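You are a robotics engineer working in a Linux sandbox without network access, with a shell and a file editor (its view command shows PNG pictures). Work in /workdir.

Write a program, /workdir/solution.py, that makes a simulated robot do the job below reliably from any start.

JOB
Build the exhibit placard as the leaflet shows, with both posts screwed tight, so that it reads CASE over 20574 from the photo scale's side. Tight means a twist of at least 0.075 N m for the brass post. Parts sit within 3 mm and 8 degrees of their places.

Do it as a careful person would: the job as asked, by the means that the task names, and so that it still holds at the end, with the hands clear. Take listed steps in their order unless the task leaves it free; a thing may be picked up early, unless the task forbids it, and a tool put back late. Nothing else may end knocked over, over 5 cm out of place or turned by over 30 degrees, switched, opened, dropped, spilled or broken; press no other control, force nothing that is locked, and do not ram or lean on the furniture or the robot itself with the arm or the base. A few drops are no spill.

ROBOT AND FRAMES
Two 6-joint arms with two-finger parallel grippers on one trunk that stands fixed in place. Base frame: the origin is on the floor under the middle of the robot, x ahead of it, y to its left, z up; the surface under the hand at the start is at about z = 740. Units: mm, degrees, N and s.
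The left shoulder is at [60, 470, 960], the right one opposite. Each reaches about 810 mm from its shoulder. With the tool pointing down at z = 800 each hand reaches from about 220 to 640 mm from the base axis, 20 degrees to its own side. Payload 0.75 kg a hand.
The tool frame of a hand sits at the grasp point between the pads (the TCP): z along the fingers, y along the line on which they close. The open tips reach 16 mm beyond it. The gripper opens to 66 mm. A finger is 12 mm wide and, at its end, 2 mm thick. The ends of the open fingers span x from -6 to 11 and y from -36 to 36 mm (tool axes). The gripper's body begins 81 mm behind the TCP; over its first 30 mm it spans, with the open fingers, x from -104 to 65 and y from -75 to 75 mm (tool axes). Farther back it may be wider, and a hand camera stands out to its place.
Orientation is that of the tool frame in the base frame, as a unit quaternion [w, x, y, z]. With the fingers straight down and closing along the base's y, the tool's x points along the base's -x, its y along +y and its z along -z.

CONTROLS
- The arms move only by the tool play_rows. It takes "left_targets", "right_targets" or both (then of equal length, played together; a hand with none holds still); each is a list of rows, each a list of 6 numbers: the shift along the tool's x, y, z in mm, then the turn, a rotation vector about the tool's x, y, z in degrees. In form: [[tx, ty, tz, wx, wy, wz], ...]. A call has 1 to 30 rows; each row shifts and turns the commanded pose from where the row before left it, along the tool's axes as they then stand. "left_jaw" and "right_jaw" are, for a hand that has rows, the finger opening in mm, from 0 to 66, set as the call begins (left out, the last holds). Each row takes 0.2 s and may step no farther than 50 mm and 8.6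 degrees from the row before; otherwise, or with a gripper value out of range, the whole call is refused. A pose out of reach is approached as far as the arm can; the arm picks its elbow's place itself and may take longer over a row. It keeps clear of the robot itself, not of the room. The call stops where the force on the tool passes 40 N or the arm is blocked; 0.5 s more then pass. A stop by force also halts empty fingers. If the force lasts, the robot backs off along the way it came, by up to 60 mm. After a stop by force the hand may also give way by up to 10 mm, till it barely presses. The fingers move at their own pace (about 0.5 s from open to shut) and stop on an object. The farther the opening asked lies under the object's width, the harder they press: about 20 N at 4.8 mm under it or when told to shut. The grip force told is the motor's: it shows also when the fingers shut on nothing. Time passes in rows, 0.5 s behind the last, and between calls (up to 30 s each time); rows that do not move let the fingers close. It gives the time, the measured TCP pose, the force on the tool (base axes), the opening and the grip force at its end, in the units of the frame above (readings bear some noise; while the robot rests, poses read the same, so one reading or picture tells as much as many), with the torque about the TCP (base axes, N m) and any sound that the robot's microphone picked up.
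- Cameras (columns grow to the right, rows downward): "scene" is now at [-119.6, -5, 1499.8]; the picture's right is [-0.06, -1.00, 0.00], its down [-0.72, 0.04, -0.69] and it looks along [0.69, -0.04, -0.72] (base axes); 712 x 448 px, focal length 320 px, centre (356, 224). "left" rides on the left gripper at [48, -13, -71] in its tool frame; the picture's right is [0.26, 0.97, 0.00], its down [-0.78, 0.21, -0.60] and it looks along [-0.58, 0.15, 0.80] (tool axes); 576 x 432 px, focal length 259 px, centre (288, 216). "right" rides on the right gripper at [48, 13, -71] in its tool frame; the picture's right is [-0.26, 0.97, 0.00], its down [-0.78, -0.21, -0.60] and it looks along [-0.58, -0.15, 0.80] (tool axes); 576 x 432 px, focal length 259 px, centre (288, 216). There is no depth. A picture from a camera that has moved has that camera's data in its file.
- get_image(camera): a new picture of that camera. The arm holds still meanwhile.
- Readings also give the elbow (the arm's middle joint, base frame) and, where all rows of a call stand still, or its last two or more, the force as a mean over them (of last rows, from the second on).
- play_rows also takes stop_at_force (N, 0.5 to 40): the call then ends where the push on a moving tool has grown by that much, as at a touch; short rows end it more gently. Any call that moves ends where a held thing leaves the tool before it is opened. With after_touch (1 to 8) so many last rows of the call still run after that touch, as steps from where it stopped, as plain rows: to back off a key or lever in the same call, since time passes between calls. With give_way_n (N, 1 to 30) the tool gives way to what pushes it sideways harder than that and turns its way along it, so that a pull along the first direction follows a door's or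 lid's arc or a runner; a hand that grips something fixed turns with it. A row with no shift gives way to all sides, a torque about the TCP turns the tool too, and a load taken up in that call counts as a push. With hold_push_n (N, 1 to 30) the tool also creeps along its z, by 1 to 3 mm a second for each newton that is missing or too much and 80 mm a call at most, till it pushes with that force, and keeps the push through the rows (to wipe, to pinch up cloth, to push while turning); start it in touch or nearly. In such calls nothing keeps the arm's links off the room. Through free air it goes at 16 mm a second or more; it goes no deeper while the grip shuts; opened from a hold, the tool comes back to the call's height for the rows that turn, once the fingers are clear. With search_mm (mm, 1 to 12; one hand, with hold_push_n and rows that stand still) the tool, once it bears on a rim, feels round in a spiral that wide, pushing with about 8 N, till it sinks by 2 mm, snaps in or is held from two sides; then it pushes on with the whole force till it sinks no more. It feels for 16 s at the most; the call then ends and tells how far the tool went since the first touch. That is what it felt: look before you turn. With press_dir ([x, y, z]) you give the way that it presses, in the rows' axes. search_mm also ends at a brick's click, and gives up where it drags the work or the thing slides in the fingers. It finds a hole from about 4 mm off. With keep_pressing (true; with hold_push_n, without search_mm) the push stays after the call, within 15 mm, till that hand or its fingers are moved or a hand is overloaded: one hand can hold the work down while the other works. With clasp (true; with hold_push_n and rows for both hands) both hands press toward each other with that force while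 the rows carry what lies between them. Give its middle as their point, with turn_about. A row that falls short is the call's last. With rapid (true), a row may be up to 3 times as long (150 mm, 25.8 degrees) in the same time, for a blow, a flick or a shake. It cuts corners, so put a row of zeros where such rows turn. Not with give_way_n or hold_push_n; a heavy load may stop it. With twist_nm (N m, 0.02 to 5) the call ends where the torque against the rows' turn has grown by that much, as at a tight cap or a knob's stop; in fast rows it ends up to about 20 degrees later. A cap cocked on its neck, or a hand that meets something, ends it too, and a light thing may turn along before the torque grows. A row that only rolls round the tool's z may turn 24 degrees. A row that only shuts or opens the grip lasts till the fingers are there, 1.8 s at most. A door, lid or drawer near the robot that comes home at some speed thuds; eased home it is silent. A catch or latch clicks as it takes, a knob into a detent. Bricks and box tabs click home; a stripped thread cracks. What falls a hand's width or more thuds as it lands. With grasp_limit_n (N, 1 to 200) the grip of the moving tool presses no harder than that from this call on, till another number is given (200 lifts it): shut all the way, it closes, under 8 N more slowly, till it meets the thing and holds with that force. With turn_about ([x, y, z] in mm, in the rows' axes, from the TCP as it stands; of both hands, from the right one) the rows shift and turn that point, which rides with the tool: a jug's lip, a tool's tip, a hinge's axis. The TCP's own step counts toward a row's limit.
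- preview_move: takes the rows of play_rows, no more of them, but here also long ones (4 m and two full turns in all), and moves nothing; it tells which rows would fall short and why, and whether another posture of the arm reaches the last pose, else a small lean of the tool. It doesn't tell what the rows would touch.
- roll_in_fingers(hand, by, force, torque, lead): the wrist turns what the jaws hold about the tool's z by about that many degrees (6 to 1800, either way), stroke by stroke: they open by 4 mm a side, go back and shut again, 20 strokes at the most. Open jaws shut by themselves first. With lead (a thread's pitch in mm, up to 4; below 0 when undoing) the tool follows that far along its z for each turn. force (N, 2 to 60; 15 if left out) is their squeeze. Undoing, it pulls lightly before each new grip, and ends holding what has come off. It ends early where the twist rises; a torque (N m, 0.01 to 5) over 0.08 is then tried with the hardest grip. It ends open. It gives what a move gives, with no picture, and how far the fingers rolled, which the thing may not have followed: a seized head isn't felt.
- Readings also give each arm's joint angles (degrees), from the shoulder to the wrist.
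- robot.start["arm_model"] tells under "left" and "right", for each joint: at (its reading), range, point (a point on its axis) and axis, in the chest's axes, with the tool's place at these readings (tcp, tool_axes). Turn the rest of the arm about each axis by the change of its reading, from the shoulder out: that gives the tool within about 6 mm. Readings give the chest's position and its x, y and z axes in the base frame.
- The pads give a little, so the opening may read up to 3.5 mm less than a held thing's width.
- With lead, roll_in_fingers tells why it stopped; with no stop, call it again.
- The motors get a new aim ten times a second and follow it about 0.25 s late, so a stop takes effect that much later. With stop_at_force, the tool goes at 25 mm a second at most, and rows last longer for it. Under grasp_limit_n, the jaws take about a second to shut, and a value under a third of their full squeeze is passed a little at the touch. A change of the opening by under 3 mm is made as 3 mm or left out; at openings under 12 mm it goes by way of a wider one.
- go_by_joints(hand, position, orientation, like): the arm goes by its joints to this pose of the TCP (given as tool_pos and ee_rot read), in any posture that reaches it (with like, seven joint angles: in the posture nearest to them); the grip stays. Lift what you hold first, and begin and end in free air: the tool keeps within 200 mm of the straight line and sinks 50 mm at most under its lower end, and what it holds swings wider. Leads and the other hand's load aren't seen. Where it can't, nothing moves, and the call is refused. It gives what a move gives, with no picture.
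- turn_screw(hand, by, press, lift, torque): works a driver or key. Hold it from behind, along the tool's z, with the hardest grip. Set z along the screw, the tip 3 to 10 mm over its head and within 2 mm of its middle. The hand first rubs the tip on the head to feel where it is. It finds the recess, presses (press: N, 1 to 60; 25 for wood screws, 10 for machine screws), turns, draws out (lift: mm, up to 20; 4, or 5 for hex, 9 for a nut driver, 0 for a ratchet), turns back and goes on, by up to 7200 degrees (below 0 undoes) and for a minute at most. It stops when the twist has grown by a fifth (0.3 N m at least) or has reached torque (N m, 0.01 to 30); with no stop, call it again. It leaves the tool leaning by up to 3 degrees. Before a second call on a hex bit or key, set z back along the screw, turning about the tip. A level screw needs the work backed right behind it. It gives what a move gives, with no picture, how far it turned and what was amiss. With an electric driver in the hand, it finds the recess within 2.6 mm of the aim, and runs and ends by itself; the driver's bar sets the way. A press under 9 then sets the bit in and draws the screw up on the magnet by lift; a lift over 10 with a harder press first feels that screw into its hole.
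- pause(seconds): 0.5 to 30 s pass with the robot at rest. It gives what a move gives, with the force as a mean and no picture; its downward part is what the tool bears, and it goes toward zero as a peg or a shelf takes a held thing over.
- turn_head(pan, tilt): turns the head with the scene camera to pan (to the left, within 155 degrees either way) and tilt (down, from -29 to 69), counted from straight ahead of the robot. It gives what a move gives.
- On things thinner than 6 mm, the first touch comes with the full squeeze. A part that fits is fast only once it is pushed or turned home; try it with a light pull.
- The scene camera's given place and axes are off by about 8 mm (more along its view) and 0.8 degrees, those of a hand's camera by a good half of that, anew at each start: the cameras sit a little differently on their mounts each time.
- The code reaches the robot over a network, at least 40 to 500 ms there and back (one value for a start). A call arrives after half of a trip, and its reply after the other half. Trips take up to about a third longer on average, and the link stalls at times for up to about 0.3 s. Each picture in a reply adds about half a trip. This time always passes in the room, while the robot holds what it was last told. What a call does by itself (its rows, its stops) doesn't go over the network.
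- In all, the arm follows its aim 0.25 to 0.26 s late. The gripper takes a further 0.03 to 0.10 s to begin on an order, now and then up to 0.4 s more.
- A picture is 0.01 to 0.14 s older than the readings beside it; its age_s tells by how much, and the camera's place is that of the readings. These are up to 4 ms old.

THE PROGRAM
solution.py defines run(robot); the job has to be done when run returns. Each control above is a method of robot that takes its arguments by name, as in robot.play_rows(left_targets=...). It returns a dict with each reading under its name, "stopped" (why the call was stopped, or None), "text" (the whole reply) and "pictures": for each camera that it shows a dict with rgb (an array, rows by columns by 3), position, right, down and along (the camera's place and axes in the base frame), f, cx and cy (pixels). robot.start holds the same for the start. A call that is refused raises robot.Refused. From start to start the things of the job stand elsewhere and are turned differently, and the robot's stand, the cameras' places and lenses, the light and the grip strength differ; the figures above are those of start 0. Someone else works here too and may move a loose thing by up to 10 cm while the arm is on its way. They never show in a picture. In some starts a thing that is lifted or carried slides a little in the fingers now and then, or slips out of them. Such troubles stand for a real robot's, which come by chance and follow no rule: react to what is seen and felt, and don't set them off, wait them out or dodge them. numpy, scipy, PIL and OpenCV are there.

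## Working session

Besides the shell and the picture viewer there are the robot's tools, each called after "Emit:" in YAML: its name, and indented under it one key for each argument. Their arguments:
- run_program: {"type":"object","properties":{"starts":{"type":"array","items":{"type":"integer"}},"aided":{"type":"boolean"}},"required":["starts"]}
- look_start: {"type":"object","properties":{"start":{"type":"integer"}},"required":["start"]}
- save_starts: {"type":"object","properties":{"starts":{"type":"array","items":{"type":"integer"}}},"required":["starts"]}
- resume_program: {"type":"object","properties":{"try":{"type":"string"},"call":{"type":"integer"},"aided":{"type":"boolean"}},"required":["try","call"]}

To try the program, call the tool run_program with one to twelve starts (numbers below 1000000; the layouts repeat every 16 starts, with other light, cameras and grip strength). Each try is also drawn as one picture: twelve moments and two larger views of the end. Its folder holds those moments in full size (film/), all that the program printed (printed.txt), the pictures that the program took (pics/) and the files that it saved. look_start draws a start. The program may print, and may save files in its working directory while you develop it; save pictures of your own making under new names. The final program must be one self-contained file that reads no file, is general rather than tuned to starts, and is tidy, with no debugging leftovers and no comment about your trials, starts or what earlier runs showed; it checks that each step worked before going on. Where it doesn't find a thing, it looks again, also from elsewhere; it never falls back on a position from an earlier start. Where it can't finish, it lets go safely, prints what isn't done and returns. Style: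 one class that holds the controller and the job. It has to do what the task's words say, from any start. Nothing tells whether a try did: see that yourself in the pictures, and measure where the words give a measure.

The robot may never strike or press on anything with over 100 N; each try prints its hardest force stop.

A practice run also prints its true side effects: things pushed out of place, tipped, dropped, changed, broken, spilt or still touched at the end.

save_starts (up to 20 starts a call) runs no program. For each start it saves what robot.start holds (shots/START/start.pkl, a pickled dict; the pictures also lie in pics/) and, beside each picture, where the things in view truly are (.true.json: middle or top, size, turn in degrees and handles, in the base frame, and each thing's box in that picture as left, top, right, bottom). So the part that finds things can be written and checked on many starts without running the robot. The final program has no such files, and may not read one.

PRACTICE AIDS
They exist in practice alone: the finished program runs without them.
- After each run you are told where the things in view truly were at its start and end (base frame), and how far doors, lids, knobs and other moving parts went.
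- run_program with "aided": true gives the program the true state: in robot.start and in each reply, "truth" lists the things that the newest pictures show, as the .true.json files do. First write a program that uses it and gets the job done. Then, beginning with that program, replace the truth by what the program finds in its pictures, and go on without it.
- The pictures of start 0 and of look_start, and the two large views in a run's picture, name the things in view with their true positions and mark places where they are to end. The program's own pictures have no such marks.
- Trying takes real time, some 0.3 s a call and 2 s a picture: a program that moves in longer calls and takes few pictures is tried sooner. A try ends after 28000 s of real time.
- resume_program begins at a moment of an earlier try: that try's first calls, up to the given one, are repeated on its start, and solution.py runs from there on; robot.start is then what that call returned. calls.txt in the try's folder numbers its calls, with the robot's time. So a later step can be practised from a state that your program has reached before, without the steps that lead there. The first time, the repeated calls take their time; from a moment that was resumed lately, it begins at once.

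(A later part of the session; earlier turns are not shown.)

Emit:
run_program:
  starts: [0,1,2,3,4,5]
  aided: true

```text
start 0: the program ran to its end; ended at 1498 s after 853 calls; force stops 0; side effects: none; picture: runs/021_start0/film.png
truly, at the start (base frame, mm): placard base middle [445.0, -22.0, 754.0], turned -96.0 degrees; number tile middle [310.0, 300.0, 765.0], turned 176.0 degrees; number tile middle [594.0, 287.0, 765.0], turned -42.0 degrees; number tile middle [314.0, 466.0, 765.0], turned 105.0 degrees; number tile middle [318.0, 374.0, 765.0], turned -73.0 degrees; number tile middle [330.0, 169.0, 765.0], turned -6.0 degrees; letter tile middle [443.0, 495.0, 765.0], turned 0.0 degrees; letter tile middle [634.0, 401.0, 765.0], turned 60.0 degrees; letter tile middle [659.0, 241.0, 765.0], turned 106.0 degrees; letter tile middle [632.0, 195.0, 765.0], turned -178.0 degrees; letter rail middle [303.0, -11.0, 749.0], turned -103.0 degrees; title bar middle [580.0, -52.0, 758.0], turned -94.0 degrees; photo scale middle [366.0, -392.0, 748.0], turned 109.0 degrees; brass post middle [495.0, -272.0, 812.0], turned -105.0 degrees; brass post middle [479.0, -330.0, 812.0], turned -105.0 degrees; tile block middle [450.0, 315.0, 748.0], turned -90.0 degrees
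truly, at the end (base frame, mm): placard base middle [444.0, -21.0, 754.0], turned -96.0 degrees; number tile middle [474.0, 73.0, 777.0], turned -97.0 degrees; number tile middle [469.0, 24.0, 777.0], turned -96.0 degrees; number tile middle [464.0, -24.0, 777.0], turned -96.0 degrees; number tile middle [459.0, -71.0, 777.0], turned -96.0 degrees; number tile middle [454.0, -118.0, 777.0], turned -96.0 degrees; letter tile middle [472.0, 48.0, 837.0], turned -96.0 degrees; letter tile middle [467.0, 0.0, 837.0], turned -96.0 degrees; letter tile middle [463.0, -46.0, 837.0], turned -96.0 degrees; letter tile middle [458.0, -94.0, 837.0], turned -96.0 degrees; letter rail middle [465.0, -23.0, 815.0], turned -96.0 degrees; title bar middle [464.0, -23.0, 884.0], turned -96.0 degrees; photo scale middle [416.0, -17.0, 772.0], turned 84.0 degrees; brass post middle [478.0, 114.0, 822.0], turned 16.0 degrees; brass post middle [449.0, -161.0, 822.0], turned -153.0 degrees; powder jar middle [365.0, -555.0, 763.0], turned -90.0 degrees
Setback: the number is not where it was.
Not done: a rail isn't seen in its place.

start 1: the program ran to its end; ended at 1520 s after 914 calls; force stops 0; side effects: none; picture: runs/021_start1/film.png
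truly, at the start (base frame, mm): placard base middle [474.0, 52.0, 754.0], turned -87.0 degrees; number tile middle [307.0, 535.0, 765.0], turned -62.0 degrees; number tile middle [303.0, 402.0, 765.0], turned -69.0 degrees; number tile middle [604.0, 355.0, 765.0], turned 58.0 degrees; number tile middle [307.0, 465.0, 765.0], turned -175.0 degrees; number tile middle [632.0, 13.0, 765.0], turned -100.0 degrees; letter tile middle [613.0, 214.0, 765.0], turned 16.0 degrees; letter tile middle [310.0, 305.0, 765.0], turned 106.0 degrees; letter tile middle [617.0, 273.0, 765.0], turned 8.0 degrees; letter tile middle [290.0, 261.0, 765.0], turned -5.0 degrees; letter rail middle [322.0, 24.0, 749.0], turned -95.0 degrees; title bar middle [565.0, 70.0, 758.0], turned -90.0 degrees; photo scale middle [424.0, -232.0, 748.0], turned -81.0 degrees; brass post middle [634.0, -183.0, 812.0], turned -92.0 degrees; brass post middle [633.0, -243.0, 812.0], turned -92.0 degrees; tile block middle [450.0, 365.0, 748.0], turned -90.0 degrees
truly, at the end (base frame, mm): placard base middle [470.0, 52.0, 754.0], turned -87.0 degrees; number tile middle [486.0, 149.0, 777.0], turned -89.0 degrees; number tile middle [488.0, 100.0, 777.0], turned -87.0 degrees; number tile middle [490.0, 53.0, 777.0], turned -87.0 degrees; number tile middle [492.0, 5.0, 777.0], turned -87.0 degrees; number tile middle [495.0, -44.0, 777.0], turned -87.0 degrees; letter tile middle [487.0, 124.0, 837.0], turned -87.0 degrees; letter tile middle [490.0, 75.0, 837.0], turned -87.0 degrees; letter tile middle [492.0, 28.0, 837.0], turned -87.0 degrees; letter tile middle [494.0, -20.0, 837.0], turned -87.0 degrees; letter rail middle [490.0, 52.0, 815.0], turned -87.0 degrees; title bar middle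 [491.0, 53.0, 884.0], turned -87.0 degrees; photo scale middle [443.0, 52.0, 774.0], turned -88.0 degrees; brass post middle [484.0, 191.0, 822.0], turned 107.0 degrees; brass post middle [496.0, -85.0, 822.0], turned -85.0 degrees; powder jar middle [365.0, -505.0, 763.0], turned -90.0 degrees
Setback: the post doesn't go into its place.
Setback: the scale isn't in its place.
Setback: no grip on the scale can be reached.
n(seen)>7: raise KeyError('enough')
                                        ^^^^^^^^^^^^^^^^^^^^^^^^
KeyError: 'enough'

start 2: the program crashed; ended at 1715 s after 1001 calls; force stops 0; side effects: none; picture: runs/021_start2/film.png
truly, at the start (base frame, mm): placard base middle [445.0, 65.0, 754.0], turned -91.0 degrees; number tile middle [594.0, 108.0, 765.0], turned -163.0 degrees; number tile middle [601.0, 478.0, 765.0], turned -16.0 degrees; number tile middle [276.0, 171.0, 765.0], turned 44.0 degrees; number tile middle [495.0, 511.0, 765.0], turned -161.0 degrees; number tile middle [606.0, 24.0, 765.0], turned -68.0 degrees; letter tile middle [638.0, 213.0, 765.0], turned -166.0 degrees; letter tile middle [289.0, 380.0, 765.0], turned 108.0 degrees; letter tile middle [293.0, 253.0, 765.0], turned 137.0 degrees; letter tile middle [573.0, 283.0, 765.0], turned 133.0 degrees; letter rail middle [350.0, 91.0, 749.0], turned -88.0 degrees; title bar middle [574.0, -262.0, 758.0], turned -96.0 degrees; photo scale middle [329.0, -257.0, 748.0], turned -59.0 degrees; brass post middle [484.0, -211.0, 812.0], turned -76.0 degrees; brass post middle [498.0, -269.0, 812.0], turned -76.0 degrees; tile block middle [450.0, 365.0, 748.0], turned -90.0 degrees
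truly, at the end (base frame, mm): placard base middle [439.0, 65.0, 754.0], turned -93.0 degrees; number tile middle [464.0, 160.0, 777.0], turned -92.0 degrees; number tile middle [461.0, 112.0, 777.0], turned -92.0 degrees; number tile middle [459.0, 64.0, 777.0], turned -93.0 degrees; number tile middle [457.0, 16.0, 777.0], turned -93.0 degrees; number tile middle [454.0, -32.0, 777.0], turned -93.0 degrees; letter tile middle [462.0, 135.0, 837.0], turned -93.0 degrees; letter tile middle [460.0, 86.0, 837.0], turned -92.0 degrees; letter tile middle [458.0, 38.0, 837.0], turned -93.0 degrees; letter tile middle [456.0, -10.0, 837.0], turned -93.0 degrees; letter rail middle [459.0, 63.0, 815.0], turned -93.0 degrees; title bar middle [593.0, -266.0, 751.0], turned -99.0 degrees; photo scale middle [329.0, -257.0, 748.0], turned -59.0 degrees; brass post middle [465.0, 202.0, 822.0], turned 169.0 degrees; brass post middle [452.0, -74.0, 822.0], turned -130.0 degrees; tile block middle [450.0, 365.0, 748.0], turned -90.0 degrees
Setback: the post doesn't go into its place.
Setback: the left arm was stopped on its way.
Setback: the right arm was stopped on its way.
Setback: the title is not where it was.
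Setback: the title can't be found.
n(seen)>7: raise KeyError('enough')
                                        ^^^^^^^^^^^^^^^^^^^^^^^^
KeyError: 'enough'

Traceback (most recent call last):
  File "solution.py", line 1715, in build
    self.survey()
    ~~~~~~~~~~~^^
  File "solution.py", line 1829, in f
    s.say('>>',name,*[(x.kind,x.number) for x in p],'t=%.0f'%s.reading['clock']); r=getattr(PlacardBuilder,name)(s,*a,**k)
                                                                                    ~~~~~~~~~~~~~~~~~~~~~~~~~~~~^^^^^^^^^^
  File "solution.py", line 1254, in survey
    raise Setback("the %s can't be found" % missing[0].kind)
RuntimeError: the title can't be found

During handling of the above exception, another exception occurred:

Traceback (most recent call last):
  File "solution.py", line 1794, in guarded
    try: f(b)
         ~^^^
  File "solution.py", line 1844, in exp
    b.build()
    ~~~~~~~^^
  File "solution.py", line 1720, in build
    print("Setback: %s." % trouble)
    ~~~~~^^^^^^^^^^^^^^^^^^^^^^^^^^
  File "solution.py", line 1843, in print
    if seen.count(a)>=3 or len(seen)>7: raise KeyError('enough')
                                        ^^^^^^^^^^^^^^^^^^^^^^^^
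KeyError: 'enough'

During handling of the above exception, another exception occurred:

Traceback (most recent call last):
  File "solution.py", line 1845, in run
    def run(robot): guarded(robot,exp)
                    ~~~~~~~^^^^^^^^^^^
  File "solution.py", line 1795, in guarded
    except Exception: b.say(traceback.format_exc()); print(traceback.format_exc()[-120:])
                                                     ~~~~~^^^^^^^^^^^^^^^^^^^^^^^^^^^^^^^
  File "solution.py", line 1843, in print
    if seen.count(a)>=3 or len(seen)>7: raise KeyError('enough')
                                        ^^^^^^^^^^^^^^^^^^^^^^^^
KeyError: 'enough'

start 3: the program ran to its end; ended at 637 s after 267 calls; force stops 0; side effects: none; picture: runs/021_start3/film.png
truly, at the start (base frame, mm): placard base middle [439.0, -28.0, 754.0], turned -89.0 degrees; number tile middle [305.0, 178.0, 765.0], turned -119.0 degrees; number tile middle [397.0, 407.0, 765.0], turned -119.0 degrees; number tile middle [636.0, -131.0, 765.0], turned -71.0 degrees; number tile middle [671.0, 202.0, 765.0], turned 141.0 degrees; number tile middle [633.0, 85.0, 765.0], turned 160.0 degrees; letter tile middle [534.0, -103.0, 765.0], turned 107.0 degrees; letter tile middle [318.0, 333.0, 765.0], turned -24.0 degrees; letter tile middle [589.0, 288.0, 765.0], turned 141.0 degrees; letter tile middle [579.0, 211.0, 765.0], turned 158.0 degrees; letter rail middle [310.0, -50.0, 749.0], turned -104.0 degrees; title bar middle [581.0, -40.0, 758.0], turned 89.0 degrees; photo scale middle [462.0, -386.0, 748.0], turned 109.0 degrees; brass post middle [602.0, -285.0, 812.0], turned -64.0 degrees; brass post middle [628.0, -339.0, 812.0], turned -64.0 degrees; tile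 block middle [450.0, 265.0, 748.0], turned -90.0 degrees
truly, at the end (base frame, mm): placard base middle [438.0, -28.0, 754.0], turned -90.0 degrees; number tile middle [305.0, 178.0, 765.0], turned -119.0 degrees; number tile middle [397.0, 407.0, 765.0], turned -119.0 degrees; number tile middle [636.0, -131.0, 765.0], turned -71.0 degrees; number tile middle [633.0, 85.0, 765.0], turned 160.0 degrees; letter tile middle [534.0, -103.0, 765.0], turned 107.0 degrees; letter tile middle [318.0, 333.0, 765.0], turned -24.0 degrees; letter tile middle [589.0, 288.0, 765.0], turned 141.0 degrees; letter tile middle [579.0, 211.0, 765.0], turned 158.0 degrees; letter rail middle [310.0, -50.0, 749.0], turned -104.0 degrees; title bar middle [581.0, -41.0, 758.0], turned 89.0 degrees; photo scale middle [462.0, -386.0, 748.0], turned 109.0 degrees; brass post middle [534.0, 117.0, 761.0], turned 110.0 degrees; brass post middle [458.0, -166.0, 822.0], turned -158.0 degrees; tile block middle [450.0, 265.0, 748.0], turned -90.0 degrees; powder jar middle [365.0, -605.0, 763.0], turned -90.0 degrees
truly, parts that move: brown mailer right inner wall turns from 90 (shut) to 0 (open) degrees: -0 at the start, -0 to -0 on the way, -0 at the end
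Setback: the fingers missed the post.
n(seen)>7: raise KeyError('enough')
                                        ^^^^^^^^^^^^^^^^^^^^^^^^
KeyError: 'enough'

start 4: the program ran to its end; ended at 1092 s after 594 calls; force stops 0; side effects: none; picture: runs/021_start4/film.png
truly, at the start (base frame, mm): placard base middle [527.0, 56.0, 754.0], turned -92.0 degrees; number tile middle [566.0, 374.0, 765.0], turned -155.0 degrees; number tile middle [387.0, 80.0, 765.0], turned 60.0 degrees; number tile middle [419.0, 145.0, 765.0], turned -34.0 degrees; number tile middle [429.0, 195.0, 765.0], turned -47.0 degrees; number tile middle [560.0, 281.0, 765.0], turned -160.0 degrees; letter tile middle [320.0, 317.0, 765.0], turned -134.0 degrees; letter tile middle [499.0, 531.0, 765.0], turned 13.0 degrees; letter tile middle [306.0, 376.0, 765.0], turned -66.0 degrees; letter tile middle [705.0, 329.0, 765.0], turned -62.0 degrees; letter rail middle [337.0, 47.0, 749.0], turned -89.0 degrees; title bar middle [631.0, 130.0, 758.0], turned -90.0 degrees; photo scale middle [317.0, -236.0, 748.0], turned -73.0 degrees; brass post middle [468.0, -231.0, 812.0], turned -84.0 degrees; brass post middle [474.0, -290.0, 812.0], turned -84.0 degrees; tile block middle [450.0, 365.0, 748.0], turned -90.0 degrees
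truly, at the end (base frame, mm): placard base middle [520.0, 54.0, 754.0], turned -93.0 degrees; number tile middle [566.0, 374.0, 765.0], turned -155.0 degrees; number tile middle [543.0, 101.0, 777.0], turned -93.0 degrees; number tile middle [541.0, 53.0, 777.0], turned -93.0 degrees; number tile middle [537.0, 5.0, 777.0], turned -91.0 degrees; number tile middle [560.0, 281.0, 765.0], turned -160.0 degrees; letter tile middle [320.0, 317.0, 765.0], turned -134.0 degrees; letter tile middle [499.0, 531.0, 765.0], turned 13.0 degrees; letter tile middle [306.0, 376.0, 765.0], turned -66.0 degrees; letter tile middle [705.0, 329.0, 765.0], turned -62.0 degrees; letter rail middle [337.0, 47.0, 749.0], turned -89.0 degrees; title bar middle [277.0, 88.0, 758.0], turned -84.0 degrees; photo scale middle [317.0, -236.0, 748.0], turned -73.0 degrees; brass post middle [547.0, 191.0, 822.0], turned 44.0 degrees; brass post middle [533.0, -85.0, 822.0], turned -166.0 degrees; powder jar middle [365.0, -505.0, 763.0], turned -90.0 degrees
Setback: no grip on the number can be reached.
n(seen)>7: raise KeyError('enough')
                                        ^^^^^^^^^^^^^^^^^^^^^^^^
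KeyError: 'enough'

start 5: the program ran to its end; ended at 1482 s after 875 calls; force stops 0; side effects: none; picture: runs/021_start5/film.png
truly, at the start (base frame, mm): placard base middle [454.0, 48.0, 754.0], turned -90.0 degrees; number tile middle [339.0, 449.0, 765.0], turned 61.0 degrees; number tile middle [490.0, 530.0, 765.0], turned 154.0 degrees; number tile middle [284.0, 183.0, 765.0], turned 143.0 degrees; number tile middle [644.0, 331.0, 765.0], turned 100.0 degrees; number tile middle [589.0, 293.0, 765.0], turned -53.0 degrees; letter tile middle [735.0, 340.0, 765.0], turned 66.0 degrees; letter tile middle [330.0, 334.0, 765.0], turned 60.0 degrees; letter tile middle [409.0, 522.0, 765.0], turned 164.0 degrees; letter tile middle [374.0, 163.0, 765.0], turned -89.0 degrees; letter rail middle [340.0, 70.0, 749.0], turned -90.0 degrees; title bar middle [569.0, 62.0, 758.0], turned -100.0 degrees; photo scale middle [314.0, -245.0, 748.0], turned -96.0 degrees; brass post middle [587.0, -166.0, 812.0], turned -74.0 degrees; brass post middle [604.0, -224.0, 812.0], turned -74.0 degrees; post block middle [597.0, -196.0, 758.0], turned -74.0 degrees
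truly, at the end (base frame, mm): placard base middle [452.0, 46.0, 754.0], turned -91.0 degrees; number tile middle [475.0, 141.0, 777.0], turned -92.0 degrees; number tile middle [473.0, 93.0, 777.0], turned -91.0 degrees; number tile middle [472.0, 45.0, 777.0], turned -92.0 degrees; number tile middle [471.0, -3.0, 777.0], turned -92.0 degrees; number tile middle [470.0, -51.0, 777.0], turned -91.0 degrees; letter tile middle [474.0, 117.0, 837.0], turned -92.0 degrees; letter tile middle [473.0, 68.0, 837.0], turned -91.0 degrees; letter tile middle [472.0, 20.0, 837.0], turned -92.0 degrees; letter tile middle [471.0, -28.0, 837.0], turned -91.0 degrees; letter rail middle [472.0, 45.0, 815.0], turned -91.0 degrees; title bar middle [472.0, 47.0, 884.0], turned -92.0 degrees; photo scale middle [425.0, 48.0, 775.0], turned -92.0 degrees; brass post middle [475.0, 184.0, 822.0], turned 160.0 degrees; brass post middle [468.0, -92.0, 822.0], turned 40.0 degrees; powder jar middle [365.0, -505.0, 763.0], turned -90.0 degrees
Setback: the scale isn't in its place.
Setback: no grip on the scale can be reached.
n(seen)>7: raise KeyError('enough')
                                        ^^^^^^^^^^^^^^^^^^^^^^^^
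KeyError: 'enough'
```

```bash
cd /workdir; cat > dev/brief.sh <<'EOF'
#!/bin/bash
# brief.sh RUN from to [width]
awk -v a=$2 -v b=$3 '$1>=a && $1<=b' runs/$1/notes.txt | cut -c1-${4:-170}
EOF
chmod +x dev/brief.sh; for s in 0 1 2 3 4 5; do echo == $s; grep "PRINT\|STRAYED\|stopped in\|REFUSED\|out of reach\|cpu" runs/021_start$s/notes.txt | grep -v "torque grew" | cut -c1-150 | head -24; done; grep -h "PECK" runs/021_start*/notes.txt | awk '{k=$3; n[k]++; if($4<3.5)g[k]++} END{for(k in n) print k,n[k],g[k]}'
```

```text
== 0
222    track r post 6 True STRAYED 0.75 n55 s2 [-2.1  0.5  2.7  0.  -0.2  0. ] 0.85 n60 s2 [-3.2  0.7  4.1  0.   0.   0. ]
233    track r post 6 True STRAYED 0.79 n57 s1 [-1.5  0.4  2.1  0.  -0.1  0. ] 0.86 n64 s0 [ 0.6  0.  -0.2 -0.2 -1.6  0. ]
258    track r post 6 True STRAYED 0.79 n57 s7 [-0.8  0.2  2.5 -0.1 -0.3  0. ] 0.90 n64 s1 [ 1.2 -0.4  0.4 -0.4 -1.8  0. ]
364 PRINT Setback: the number is not where it was.
531 PRINT Setback: the number is not where it was.
552    track r number 15 True STRAYED 0.48 n43 s1 [-0.3  0.3 -0.3  0.1  0.1 -0.2] 0.61 n55 s1 [-3.4  0.4 -0.9 -0.1 -0.1 -1.3]
742    track l letter 11 True STRAYED 0.86 n77 s0 [-0.2 -0.  -0.2  0.  -0.   0.1] 0.94 n85 s0 [-0.1 -0.1 -0.1  0.   0.1  0.1]
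844    track r base 0 True STRAYED 0.55 n41 s2 [ 0.4  0.6  0.1 -0.2 -0.2 -0.1] 0.68 n52 s1 [ 2.3  0.8  0.2 -0.2 -0.  -0.8]
853 PRINT Not done: a rail isn't seen in its place.
853 cpu 84.71 clock 1497.5
== 1
69    track l title 3 True STRAYED 0.55 n76 s1 [-0.1 -0.1 -0.1  0.   0.1 -0.1] 0.65 n91 s0 [-0.7  0.1 -0.8 -0.1  0.7  0.2]
137    track l post 6 True STRAYED 0.76 n57 s1 [-1.3 -0.1  1.2  0.1 -0.   0. ] 0.84 n70 s2 [-0.7  0.  -1.  -0.3  6.3 -0.1]
245 PRINT Setback: the post doesn't go into its place.
250    track l post 6 True STRAYED 0.72 n58 s1 [-0.2 -0.   0.1 -0.1 -0.1  0. ] 0.91 n69 s1 [-0.6 -0.3  1.7  0.1 -5.2  0.1]
266    track l post 6 True STRAYED 0.68 n56 s4 [ 2.5  0.3 -2.7 -0.1 -0.2  0. ] 0.91 n73 s7 [-1.4 -0.8 -0.4 -1.1  3.5 -0.1]
272    track l post 6 True STRAYED 0.79 n61 s12 [-3.4 -0.   2.4  0.4  0.7 -0. ] 0.88 n68 s2 [-3.3  0.3  2.3  0.6  1.  -0. ]
529    track l number 13 True STRAYED - 0.67 n12 s20 [ -5.    0.2   1.5  -0.1 -22.6  -0.2]
532    <play_rows> left hand out of reach, approached as far as the arm can: row 3 (row 3: joint 2 at its end (1 is at the shoulder); short by 3.0 mm 
533    <play_rows> left hand out of reach, approached as far as the arm can: row 1 (row 1: joint 2 at its end (1 is at the shoulder); short by 6.0 mm 
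534    <play_rows> left hand out of reach, approached as far as the arm can: row 1 (row 1: joint 2 at its end (1 is at the shoulder); short by 6.0 mm 
535    <play_rows> left hand out of reach, approached as far as the arm can: row 1 (row 1: joint 2 at its end (1 is at the shoulder); short by 6.0 mm 
536    <play_rows> left hand out of reach, approached as far as the arm can: row 2 (row 2: joint 2 at its end (1 is at the shoulder); short by 5.0 mm 
537    track l number 13 True STRAYED 0.48 n26 s7 [-2.3 -0.1 -2.2  0.2 -1.5 -0.1] 0.62 n36 s7 [12.   0.8 -1.7  0.6 -1.   0.8]
538    <play_rows> left hand out of reach, approached as far as the arm can: row 1 (row 1: joint 2 at its end (1 is at the shoulder); short by 8.0 mm 
540    <play_rows> left hand out of reach, approached as far as the arm can: row 1 (row 1: joint 2 at its end (1 is at the shoulder); short by 6.0 mm 
541    <play_rows> left hand out of reach, approached as far as the arm can: row 1 (row 1: joint 2 at its end (1 is at the shoulder); short by 6.0 mm 
542    <play_rows> left hand out of reach, approached as far as the arm can: row 1 (row 1: joint 2 at its end (1 is at the shoulder); short by 6.0 mm 
543    <play_rows> left hand out of reach, approached as far as the arm can: row 1 (row 1: joint 2 at its end (1 is at the shoulder); short by 5.0 mm 
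545    track l number 13 True STRAYED 0.55 n32 s0 [0.2 0.  0.1 0.  0.1 0.1] 0.62 n35 s5 [-0.6 -0.1 -2.7  0.4 13.4 -0.2]
777    track l letter 8 True STRAYED 0.85 n35 s1 [-0.5 -0.2  0.3  0.  -0.1 -0. ] 0.95 n39 s1 [-0.7 -0.2  0.5  0.2 -0.2 -0.3]
909 PRINT Setback: the scale isn't in its place.
912 PRINT Setback: no grip on the scale can be reached.
913 PRINT Setback: no grip on the scale can be reached.
914 PRINT Setback: no grip on the scale can be reached.
== 2
66    track r post 7 True STRAYED 0.77 n30 s3 [-4.   1.1  2.5  0.2  0.7  0.1] 0.88 n36 s3 [-1.5  1.4  2.7  0.3 -2.7  0.1]
69    track r post 7 True STRAYED 0.73 n30 s3 [-0.6 -0.   1.4 -0.1  0.8 -0. ] 0.93 n38 s1 [ 7.3 -0.9  1.3 -0.5 -3.  -0. ]
84    track l post 7 True STRAYED 0.75 n64 s1 [-1.9 -0.3  1.3  0.1 -0.2  0. ] 0.89 n79 s1 [-2.3 -0.3  0.4 -0.4  5.3  0. ]
102    track l base 0 True STRAYED 0.79 n33 s2 [-0.5  0.1  0.2  0.2 -0.2  0.1] 0.88 n37 s0 [-0.5  1.3 -0.2  0.1 -0.   0.6]
121    track l base 0 True STRAYED 0.71 n30 s2 [ 0.7 -0.2  0.   0.  -0.  -0.1] 0.80 n33 s1 [ 1.2 -0.6 -0.2 -0.   0.2 -0.2]
153    track l base 0 True STRAYED 0.84 n36 s1 [-0.3 -0.4 -0.4  0.   0.2 -0.2] 0.91 n40 s0 [-1.1  0.9 -0.1  0.1 -0.1  0.4]
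201    track l base 0 True STRAYED 0.74 n31 s1 [ 0.1 -0.2 -0.4 -0.1  0.1 -0. ] 0.86 n37 s1 [-1.1  0.6 -0.3  0.1 -0.1  0.3]
217 PRINT Setback: the post doesn't go into its place.
223    track l post 7 True STRAYED 0.70 n62 s0 [-0.4  0.   0.2 -0.  -0.1  0. ] 0.93 n79 s3 [ 1.7  0.1  0.5  0.6 -7.1 -0. ]
231    track l post 7 True STRAYED 0.86 n75 s15 [-0.7  0.2 -0.3  0.4  0.7  0. ] 0.95 n83 s1 [-2.5  0.1  0.5  0.3  2.9 -0. ]
563    track l number 12 True STRAYED 0.74 n34 s4 [ 0.7  0.4  0.9  0.  -0.5 -0. ] 1.00 n48 s1 [ 0.9  0.1 -5.7 -0.1 -1.2  0.1]
726    track l letter 11 True STRAYED 0.75 n18 s0 [-0.2  0.1  0.   0.   0.2  0. ] 0.88 n21 s0 [-1.1 -0.1  0.5  0.1  1.1  0.1]
743    track l letter 8 True STRAYED 0.90 n37 s2 [ 0.3  0.1 -1.3  0.  -0.1  0. ] 1.00 n41 s1 [ 0.2 -0.  -1.2  0.4 -0.6 -0.2]
788    track l letter 10 True STRAYED 0.79 n19 s1 [-0.2 -0.1 -0.5  0.   0.3  0. ] 0.96 n23 s0 [-0.6 -0.1 -0.6  0.   0.8  0.1]
803    <play_rows> stopped in row 18 (left hand): the held thing left the tool; the commanded pose is now the measured one
803 PRINT Setback: the left arm was stopped on its way.
850    <play_rows> stopped in row 5 (right hand): the held thing left the tool; the commanded pose is now the measured one
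850 PRINT Setback: the right arm was stopped on its way.
877 PRINT Setback: the title is not where it was.
920 PRINT Setback: the title can't be found.
960 PRINT Setback: the title can't be found.
1001 PRINT Setback: the title can't be found.
1001 PRINT n(seen)>7: raise KeyError('enough')
1001 cpu 142.01 clock 1714.7
== 3
123 PRINT Setback: the fingers missed the post.
150    track r post 7 True STRAYED 0.82 n64 s21 [-3.5  0.5  3.8 -0.5  0.5 -0. ] 0.94 n74 s6 [-3.  -0.1  3.2 -0.9  0.8 -0. ]
255 PRINT Setback: the fingers missed the post.
267 PRINT Setback: the fingers missed the post.
267 PRINT n(seen)>7: raise KeyError('enough')
267 cpu 36.07 clock 637.0
== 4
82    track r post 7 True STRAYED 0.78 n42 s1 [ 1.6  0.8  0.1  0.3 -0.7  0.1] 0.85 n47 s2 [ 5.3  0.5  0.3 -0.1 -4.4 -0. ]
99    track l post 7 True STRAYED 0.75 n58 s2 [-1.2 -0.3  1.2  0.2 -0.1  0. ] 0.91 n68 s2 [-1.5 -0.4  2.1  0.4 -2.2  0. ]
127    track l base 0 True STRAYED 0.87 n27 s0 [ 0.3 -0.1  0.3  0.1 -0.   0. ] 0.97 n29 s2 [ 1.  -0.9  0.7  0.1  0.1 -0.1]
480    track r base 0 True STRAYED 0.60 n82 s8 [ 0.8 -1.6 -1.4 -0.2 -0.1 -0.6] 0.73 n97 s1 [ 1.3 -2.7  1.   0.  -0.  -0.6]
489 PRINT Setback: no grip on the number can be reached.
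545    track l base 0 True STRAYED 0.62 n46 s0 [-0.2  0.2 -0.1 -0.   0.1 -0. ] 0.71 n54 s4 [ 1.9 -1.  -1.4  0.4 -0.1  0.5]
574    track l base 0 True STRAYED 0.77 n89 s1 [ 0.2 -0.4 -0.2 -0.   0.   0. ] 0.85 n99 s1 [ 0.7 -1.1 -0.7 -0.  -0.1  0.3]
590 PRINT Setback: no grip on the number can be reached.
594 PRINT Setback: no grip on the number can be reached.
594 PRINT n(seen)>7: raise KeyError('enough')
594 cpu 58.04 clock 1091.3
== 5
89    track l post 7 True STRAYED 0.71 n59 s1 [-1.  -0.3  0.9 -0.1 -0.3 -0. ] 0.88 n79 s2 [ 0.1 -0.3 -1.1 -0.4  4.7 -0. ]
599    track l number 16 True STRAYED 0.92 n33 s0 [-0.  -0.1 -0.   0.   0.1 -0. ] 1.00 n36 s0 [-1.4 -0.1  0.9 -0.   3.4 -0.1]
689    track l letter 8 True STRAYED 0.80 n52 s6 [ 0.4 -2.1 -1.5 -0.8 -0.   0.2] 0.92 n61 s1 [-0.2 -2.3 -1.  -6.8  0.1  0.2]
735    track l letter 10 True STRAYED 0.86 n30 s0 [-0.2  0.   0.2 -0.  -0.  -0. ] 0.95 n35 s2 [-1.1 -0.   0.8  0.4  1.1 -0.4]
761    track l letter 9 True STRAYED 0.88 n46 s1 [ 0.4 -0.1 -0.5  0.  -0.3 -0.1] 0.96 n51 s2 [ 0.9 -0.1 -0.5  0.6 -2.7 -0.3]
790    track l letter 11 True STRAYED 0.82 n33 s0 [ 0.2 -0.  -0.2  0.1 -0.  -0. ] 1.00 n41 s2 [ 0.4  0.  -0.8  0.5 -0.4 -0.3]
827    track l title 3 True STRAYED 0.66 n89 s0 [-0.1 -0.   0.1  0.1 -0.1  0. ] 0.78 n112 s5 [ 4.   0.4 -1.1 -0.6 -0.   0.1]
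832    track l title 3 True STRAYED 0.71 n102 s5 [ 0.3  0.1 -0.4 -0.1  0.1 -0.3] 0.80 n121 s2 [ 4.3  0.2 -0.8 -0.2  0.2 -0.2]
871 PRINT Setback: the scale isn't in its place.
873 PRINT Setback: no grip on the scale can be reached.
874 PRINT Setback: no grip on the scale can be reached.
875 PRINT Setback: no grip on the scale can be reached.
875 PRINT n(seen)>7: raise KeyError('enough')
875 cpu 91.67 clock 1481.5
rail 5 4
scale 3 3
letter 17 16
number 34 23
title 3 3
post 88 23
```

View /workdir/runs/021_start0/film.png

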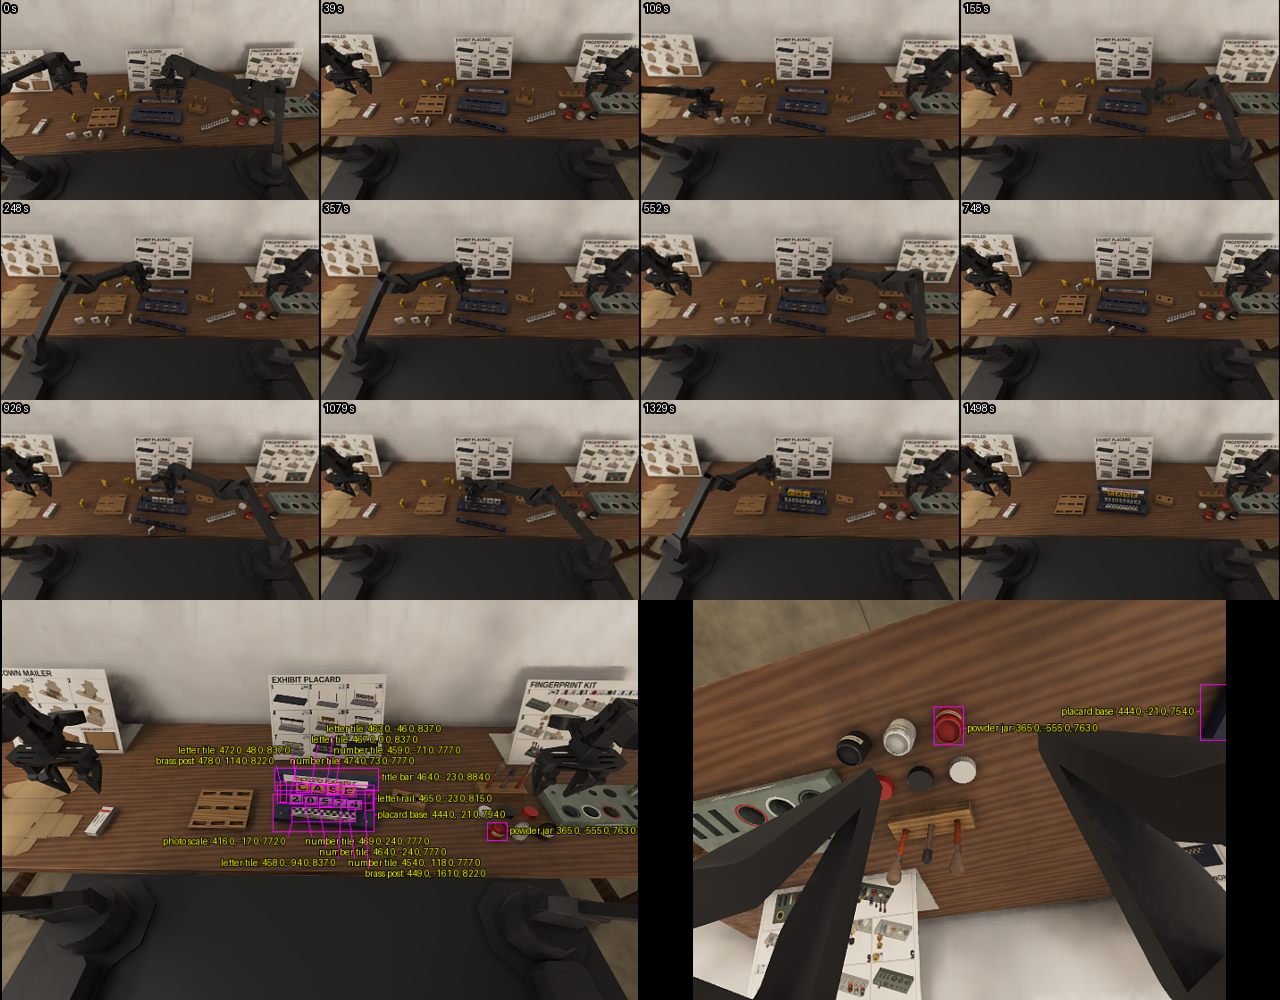

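```bash
cd /workdir && dev/brief.sh 021_start0 358 374 150; echo; dev/brief.sh 021_start0 520 545 150; rm -f v/*.png; python3 dev/show.py 021_start0 364,531 2 1
```

```text
358 PLAN number 15 right w 12 lean -40 off 0 take 0.8 give 1.6 
358 >> pick ('number', 15) t=721
362    track r number 15 True  0.53 n48 s1 [-1.1 -0.4 -1.   0.1 -0.  -0.3] 0.54 n49 s1 [-1.1 -0.4 -1.   0.1 -0.1 -0.3]
364    track r number 15 False  0.49 n44 s1 [-0.5  0.3 -0.5  0.   0.  -0.2] 0.51 n46 s1 [-0.5  0.6 -0.6  0.1 -0.1 -3.7]
364 PRINT Setback: the number is not where it was.
364 >> recover t=736
366 >> survey t=740
369    track s base 0 True  0.97 n536 s0 [ 0.   0.2 -0.3 -0.3  0.1 -0.1]
369    track s leaflet 1 True  0.83 n156 s1 [ 0.  -1.3  1.6  0.  -0.2  0. ]
369    track s rail 2 True  0.95 n321 s0 [ 0.4  0.1 -0.4  0.   0.1 -0. ]
369    track s title 3 True  0.99 n340 s1 [ 1.1  0.3 -0.   0.1  0.1 -0.1]
369    track s scale 4 True  0.90 n246 s0 [ 0.3  0.  -0.2  0.   0.  -0. ]
369    track s block 5 True  0.86 n260 s0 [ 0.3 -0.5 -0.7  0.   0.1  0. ]
369    track s letter 8 True  0.78 n70 s0 [ 0.7 -0.4 -0.4 -0.1  0.  -0.1]
369    track s letter 9 True  0.89 n80 s0 [ 1.2  0.8 -1.2 -0.   0.   0.1]
369    track s letter 10 True  0.90 n81 s0 [ 0.3 -1.8 -1.6 -0.1  0.1 -0. ]
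369    track s letter 11 True  1.00 n90 s0 [-0.3 -0.5  0.1  0.2  0.   0.1]
369    track s number 12 True  0.96 n86 s0 [ 0.9 -1.3 -1.4 -0.1 -0.1 -0.1]
369    track s number 13 True  0.94 n85 s0 [-1.  -0.6  1.6 -0.2 -0.  -0.2]
369    track s number 14 True  0.93 n84 s0 [-0.8  1.4 -1.7  0.  -0.1 -0.1]
369    track s number 15 True  0.90 n81 s0 [ 0.4  0.7 -1.3 -0.1  0.   0.2]
369    track s number 16 True  0.97 n87 s0 [-0.1  0.9 -0.8  0.1  0.1 -0. ]
371    track l letter 10 True  0.97 n87 s1 [ 0.2  0.7 -0.9  0.1 -0.1  0. ]
371    track l letter 11 True  0.96 n80 s1 [-0.5  0.3 -0.6 -0.   0.  -0. ]
373    track l letter 10 True  0.97 n87 s0 [-0.3  0.3 -0.2  0.  -0.  -0. ]
373    track l letter 11 True  0.99 n81 s0 [-0.3  0.5 -0.6 -0.   0.  -0.1]

522    track r base 0 True  0.91 n79 s0 [-0.1  0.3  0.2  0.2  0.1 -0. ] 0.92 n80 s1 [-0.1  0.3  0.2  0.2  0.1 -0.1]
522    truth [454.0, -118.0, 777.0] yaw -96.0 tilt 0 [752.0, 802.0] est [ 458.56 -116.55  776.84] -96 0
522 PECK number -0.4 aim [0. 0.] hover [-0.03  0.22 15.44] seen [-0.82  0.86 -0.42  0.36  0.23 -0.19] F [-4.2 -4.4  8.3]
525 >> confirm ('number', 13) t=999
526    track r number 13 True  1.00 n44 s0 [-0.3 -0.   0.6 -0.1  0.1  0.2]
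526    truth [454.0, -118.0, 777.0] yaw -96.0 tilt 0 [752.0, 802.0] est [ 458.57 -116.51  777.03] -96 0
526 PUT number [-0.9   0.83 -0.23  0.28  0.31 -0.04]
526 >> put ('number', 15) t=999
526 PLAN number 15 right w 12 lean -40 off 0 take 0.8 give 2.8 
526 >> pick ('number', 15) t=999
529    track r number 15 True  0.58 n52 s0 [-0.5  0.4 -0.4  0.2  0.   0. ] 0.59 n53 s0 [-0.6  0.4 -0.5  0.2 -0.  -0.2]
531    track r number 15 False  0.46 n41 s1 [-0.2  0.3 -0.3  0.   0.1 -0.2] 0.51 n46 s0 [-0.3  0.3 -0.3  0.1  0.  -0.8]
531 PRINT Setback: the number is not where it was.
531 >> recover t=1013
533 >> survey t=1016
536    track s base 0 True  0.96 n373 s1 [ 0.1  0.6  0.1 -0.3  0.  -0.1]
536    track s leaflet 1 True  0.82 n155 s0 [-0.  -1.   1.3 -0.  -0.1  0. ]
536    track s rail 2 True  0.95 n320 s0 [ 0.3  0.1 -0.5  0.1  0.  -0.1]
536    track s title 3 True  0.98 n337 s0 [ 0.4  0.2 -0.3  0.1  0.1 -0.1]
536    track s scale 4 True  0.90 n245 s0 [ 0.3  0.  -0.3  0.   0.1  0. ]
536    track s block 5 True  0.84 n256 s0 [ 0.1 -0.4 -0.6  0.1  0.1  0. ]
536    track s letter 8 True  0.73 n66 s0 [ 1.4 -0.9 -1.3 -0.   0.  -0.1]
536    track s letter 9 True  0.92 n83 s0 [ 1.2  1.  -1.4 -0.  -0.   0.2]
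536    track s letter 10 True  0.91 n82 s0 [ 0.3 -1.1 -1.1 -0.1  0.  -0. ]
536    track s letter 11 True  1.00 n90 s0 [-0.4 -0.4 -0.   0.2  0.   0.1]
536    track s number 15 True  0.90 n81 s0 [ 0.4  0.3 -0.8 -0.1  0.   0.1]
538    track l letter 10 True  0.98 n88 s0 [-0.5  0.7  0.4  0.   0.   0. ]
538    track l letter 11 True  0.94 n46 s0 [ 0.1  0.1 -0.1  0.  -0.1 -0.1]
540    track l letter 10 True  0.97 n87 s0 [ 0.1 -0.1 -0.  -0.  -0.   0. ]
540    track l letter 11 True  0.94 n48 s0 [ 0.  -0.   0.   0.1 -0.1 -0.1]
542    track l letter 10 True  0.98 n88 s0 [ 0.  -0.1  0.1 -0.1 -0.   0. ]
542    track l letter 11 True  0.94 n45 s1 [ 0.2 -0.1  0.2  0.  -0.1 -0.1]
544    track l letter 10 True  0.97 n87 s0 [-0.1  0.3  0.1 -0.  -0.  -0. ]
544    track l letter 11 True  0.98 n62 s0 [ 0.1 -0.1  0.2  0.  -0.1 -0.1]
[364, 531]
```

View /workdir/v/a.png

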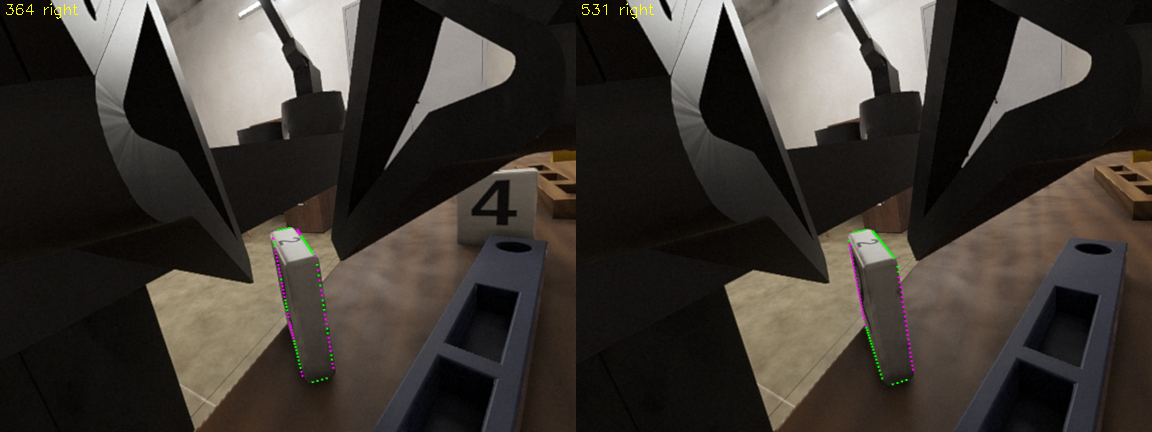

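```bash
cd /workdir && dev/brief.sh 021_start1 105 275 175 | grep -v "track. base\|track l base 0 True  " | grep "PECK\|truth\|PLAN\|STRAY\|PRINT" | sed 's/  */ /g'
```

```text
109 truth [479.0, 191.0, 830.0] yaw 159.0 tilt 0 [764.0, 896.0] est [478.32 189.3 829.21] 63 0
109 PECK post 3.4 aim [ 0. -8.] hover [ 0.61 -7.47 7.1 ] seen [ 1.13 -7.91 3.37 0.26 0.34 -0.24] F [-5.1 3.9 7.5]
119 truth [487.0, 193.0, 830.0] yaw 159.0 tilt 1 [764.0, 896.0] est [486.04 191.24 829.77] 63 1
119 PECK post 4.0 aim [0. 0.] hover [-0.26 0.39 7.89] seen [-0.8 -0.63 3.97 -0.17 0.73 -0.31] F [-5.7 4.7 9.3]
128 truth [488.0, 192.0, 830.0] yaw 159.0 tilt 0 [764.0, 896.0] est [487.71 189.51 829.99] 63 0
128 PECK post 4.2 aim [0.4 0.31] hover [-1.64 -1.12 4.63] seen [ 1.6 1.53 4.19 0.34 0.26 -0.09] F [-6.3 6.1 5.7]
137 track l post 6 True STRAYED 0.76 n57 s1 [-1.3 -0.1 1.2 0.1 -0. 0. ] 0.84 n70 s2 [-0.7 0. -1. -0.3 6.3 -0.1]
137 truth [487.0, 193.0, 830.0] yaw 159.0 tilt 0 [764.0, 896.0] est [488.25 196.51 829.33] 63 6
137 PECK post 4.4 aim [-0.4 -0.45] hover [-0.27 0.49 6.45] seen [ 1.16 -1.57 3.92 -3.16 -5.42 -0.13] F [-1.9 1.5 6.4]
144 truth [477.0, 188.0, 830.0] yaw 159.0 tilt 6 [763.0, 896.0] est [478.38 190.63 829.31] 63 0
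144 PECK post 3.5 aim [ 0. -8.] hover [ 0.12 -8. 8.42] seen [-0.07 -7.83 3.47 0.25 0.31 0.09] F [-3.5 0.1 9.8]
153 truth [486.0, 189.0, 830.0] yaw 159.0 tilt 6 [763.0, 896.0] est [487.4 190.81 829.78] 63 0
153 PECK post 4.0 aim [-0.83 0.18] hover [-1. 0.36 7.93] seen [ 0.42 1.42 3.98 0.46 0.18 -0.11] F [-7.8 5.7 7.3]
163 truth [485.0, 187.0, 830.0] yaw 159.0 tilt 5 [763.0, 896.0] est [486.34 189.5 829.46] 63 0
163 PECK post 3.7 aim [-0.84 -1.19] hover [-1.79 -1.58 6.4 ] seen [ 2.1 0.41 3.65 0.58 -0.17 -0.39] F [-5.2 2.5 9.1]
170 truth [485.0, 189.0, 830.0] yaw 159.0 tilt 5 [763.0, 896.0] est [486.35 191.49 829.54] 63 0
170 PECK post 3.7 aim [-1.87 -1.01] hover [-1.57 -0.9 8.18] seen [ 0.08 0.26 3.72 0.35 -0.14 -0. ] F [-6. 3.7 7.5]
180 truth [485.0, 190.0, 830.0] yaw 159.0 tilt 5 [763.0, 896.0] est [485.98 192.46 829.5 ] 63 0
180 PECK post 3.7 aim [-1.97 -0.79] hover [-0.1 -0.39 8.97] seen [-1.13 -0.09 3.69 0.32 0.06 -0.24] F [-5.8 2. 7.5]
190 truth [486.0, 191.0, 830.0] yaw 159.0 tilt 5 [763.0, 896.0] est [487.56 193.66 829.62] 63 0
190 PECK post 3.8 aim [-3.28 0.25] hover [-2.03 0.41 7.36] seen [-1.91 1.5 3.81 0.28 -0.22 0.03] F [-5.3 4.6 8.3]
198 truth [485.0, 188.0, 830.0] yaw 159.0 tilt 6 [763.0, 896.0] est [486.19 190. 829.13] 62 1
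198 PECK post 3.3 aim [-1.51 -1.22] hover [-1.61 -1.31 7.05] seen [ 1.09 0.51 3.32 0.77 0.29 -0.75] F [-1.3 -1. 9.3]
208 truth [484.0, 188.0, 830.0] yaw 159.0 tilt 6 [763.0, 896.0] est [485.11 190.27 829.2 ] 63 0
208 PECK post 3.4 aim [-0.42 -1.37] hover [ 0.3 -1.62 7.47] seen [ 0.69 -0.91 3.39 0.47 0.37 -0.18] F [-5.8 4.7 8.9]
218 truth [486.0, 189.0, 830.0] yaw 159.0 tilt 5 [763.0, 896.0] est [487.15 191.09 829.28] 63 0
218 PECK post 3.5 aim [-1.05 0.16] hover [-1.08 -0.76 5.98] seen [ 0.53 0.81 3.47 0.16 -0.1 -0.27] F [-7. 5.2 7.3]
225 truth [486.0, 191.0, 830.0] yaw 160.0 tilt 6 [763.0, 896.0] est [487.24 193.64 829.44] 63 0
225 PECK post 3.6 aim [-2.8 0.09] hover [-3.18 0.49 7.98] seen [-2.26 1.26 3.63 0.35 0.13 0.07] F [-7.5 7. 8.5]
234 truth [483.0, 188.0, 830.0] yaw 159.0 tilt 5 [763.0, 896.0] est [484.82 190.78 829.23] 63 0
234 PECK post 3.4 aim [-0.9 -2.21] hover [-0.52 -2.42 6.65] seen [ 0.83 -1.58 3.4 0.13 -0.19 -0.24] F [-1.2 -2.5 7.8]
244 truth [485.0, 190.0, 830.0] yaw 160.0 tilt 5 [763.0, 896.0] est [486.54 192.41 829.33] 63 0
244 PECK post 3.5 aim [-1.8 -0.89] hover [-1.47 -1.91 6.73] seen [-0.95 0.55 3.51 0.41 0.04 0.12] F [-4. 1.9 8.3]
245 PRINT Setback: the post doesn't go into its place.
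248 PLAN post 6 left w 16 lean -45 off 0 take 0.0 give 1.0 
250 track l post 6 True STRAYED 0.72 n58 s1 [-0.2 -0. 0.1 -0.1 -0.1 0. ] 0.91 n69 s1 [-0.6 -0.3 1.7 0.1 -5.2 0.1]
257 truth [484.0, 191.0, 830.0] yaw 99.0 tilt 1 [764.0, 896.0] est [480.06 190.92 829.76] 3 1
257 PECK post 4.0 aim [ 0. -8.] hover [-0.25 -7.59 8.08] seen [ 0.76 -5.38 3.93 0.67 -0.33 -0.02] F [-1.2 0. 7.7]
264 truth [492.0, 193.0, 830.0] yaw 99.0 tilt 3 [764.0, 896.0] est [487.16 192.21 829.59] 3 0
264 PECK post 3.8 aim [0. 0.] hover [-0.13 -0.08 7.29] seen [-0.78 0.92 3.78 -0.09 0.22 -0.16] F [-4.9 4.3 6. ]
266 track l post 6 True STRAYED 0.68 n56 s4 [ 2.5 0.3 -2.7 -0.1 -0.2 0. ] 0.91 n73 s7 [-1.4 -0.8 -0.4 -1.1 3.5 -0.1]
272 track l post 6 True STRAYED 0.79 n61 s12 [-3.4 -0. 2.4 0.4 0.7 -0. ] 0.88 n68 s2 [-3.3 0.3 2.3 0.6 1. -0. ]
272 truth [488.0, 191.0, 826.0] yaw 106.0 tilt 0 [760.0, 892.0] est [483.88 190.9 826.12] 4 0
272 PECK post 0.3 aim [ 0.39 -0.46] hover [ 0.1 -0.9 7.86] seen [ 0.6 -2.49 0.3 -0.09 0. 0.53] F [-11.3 5.1 11.1]
```

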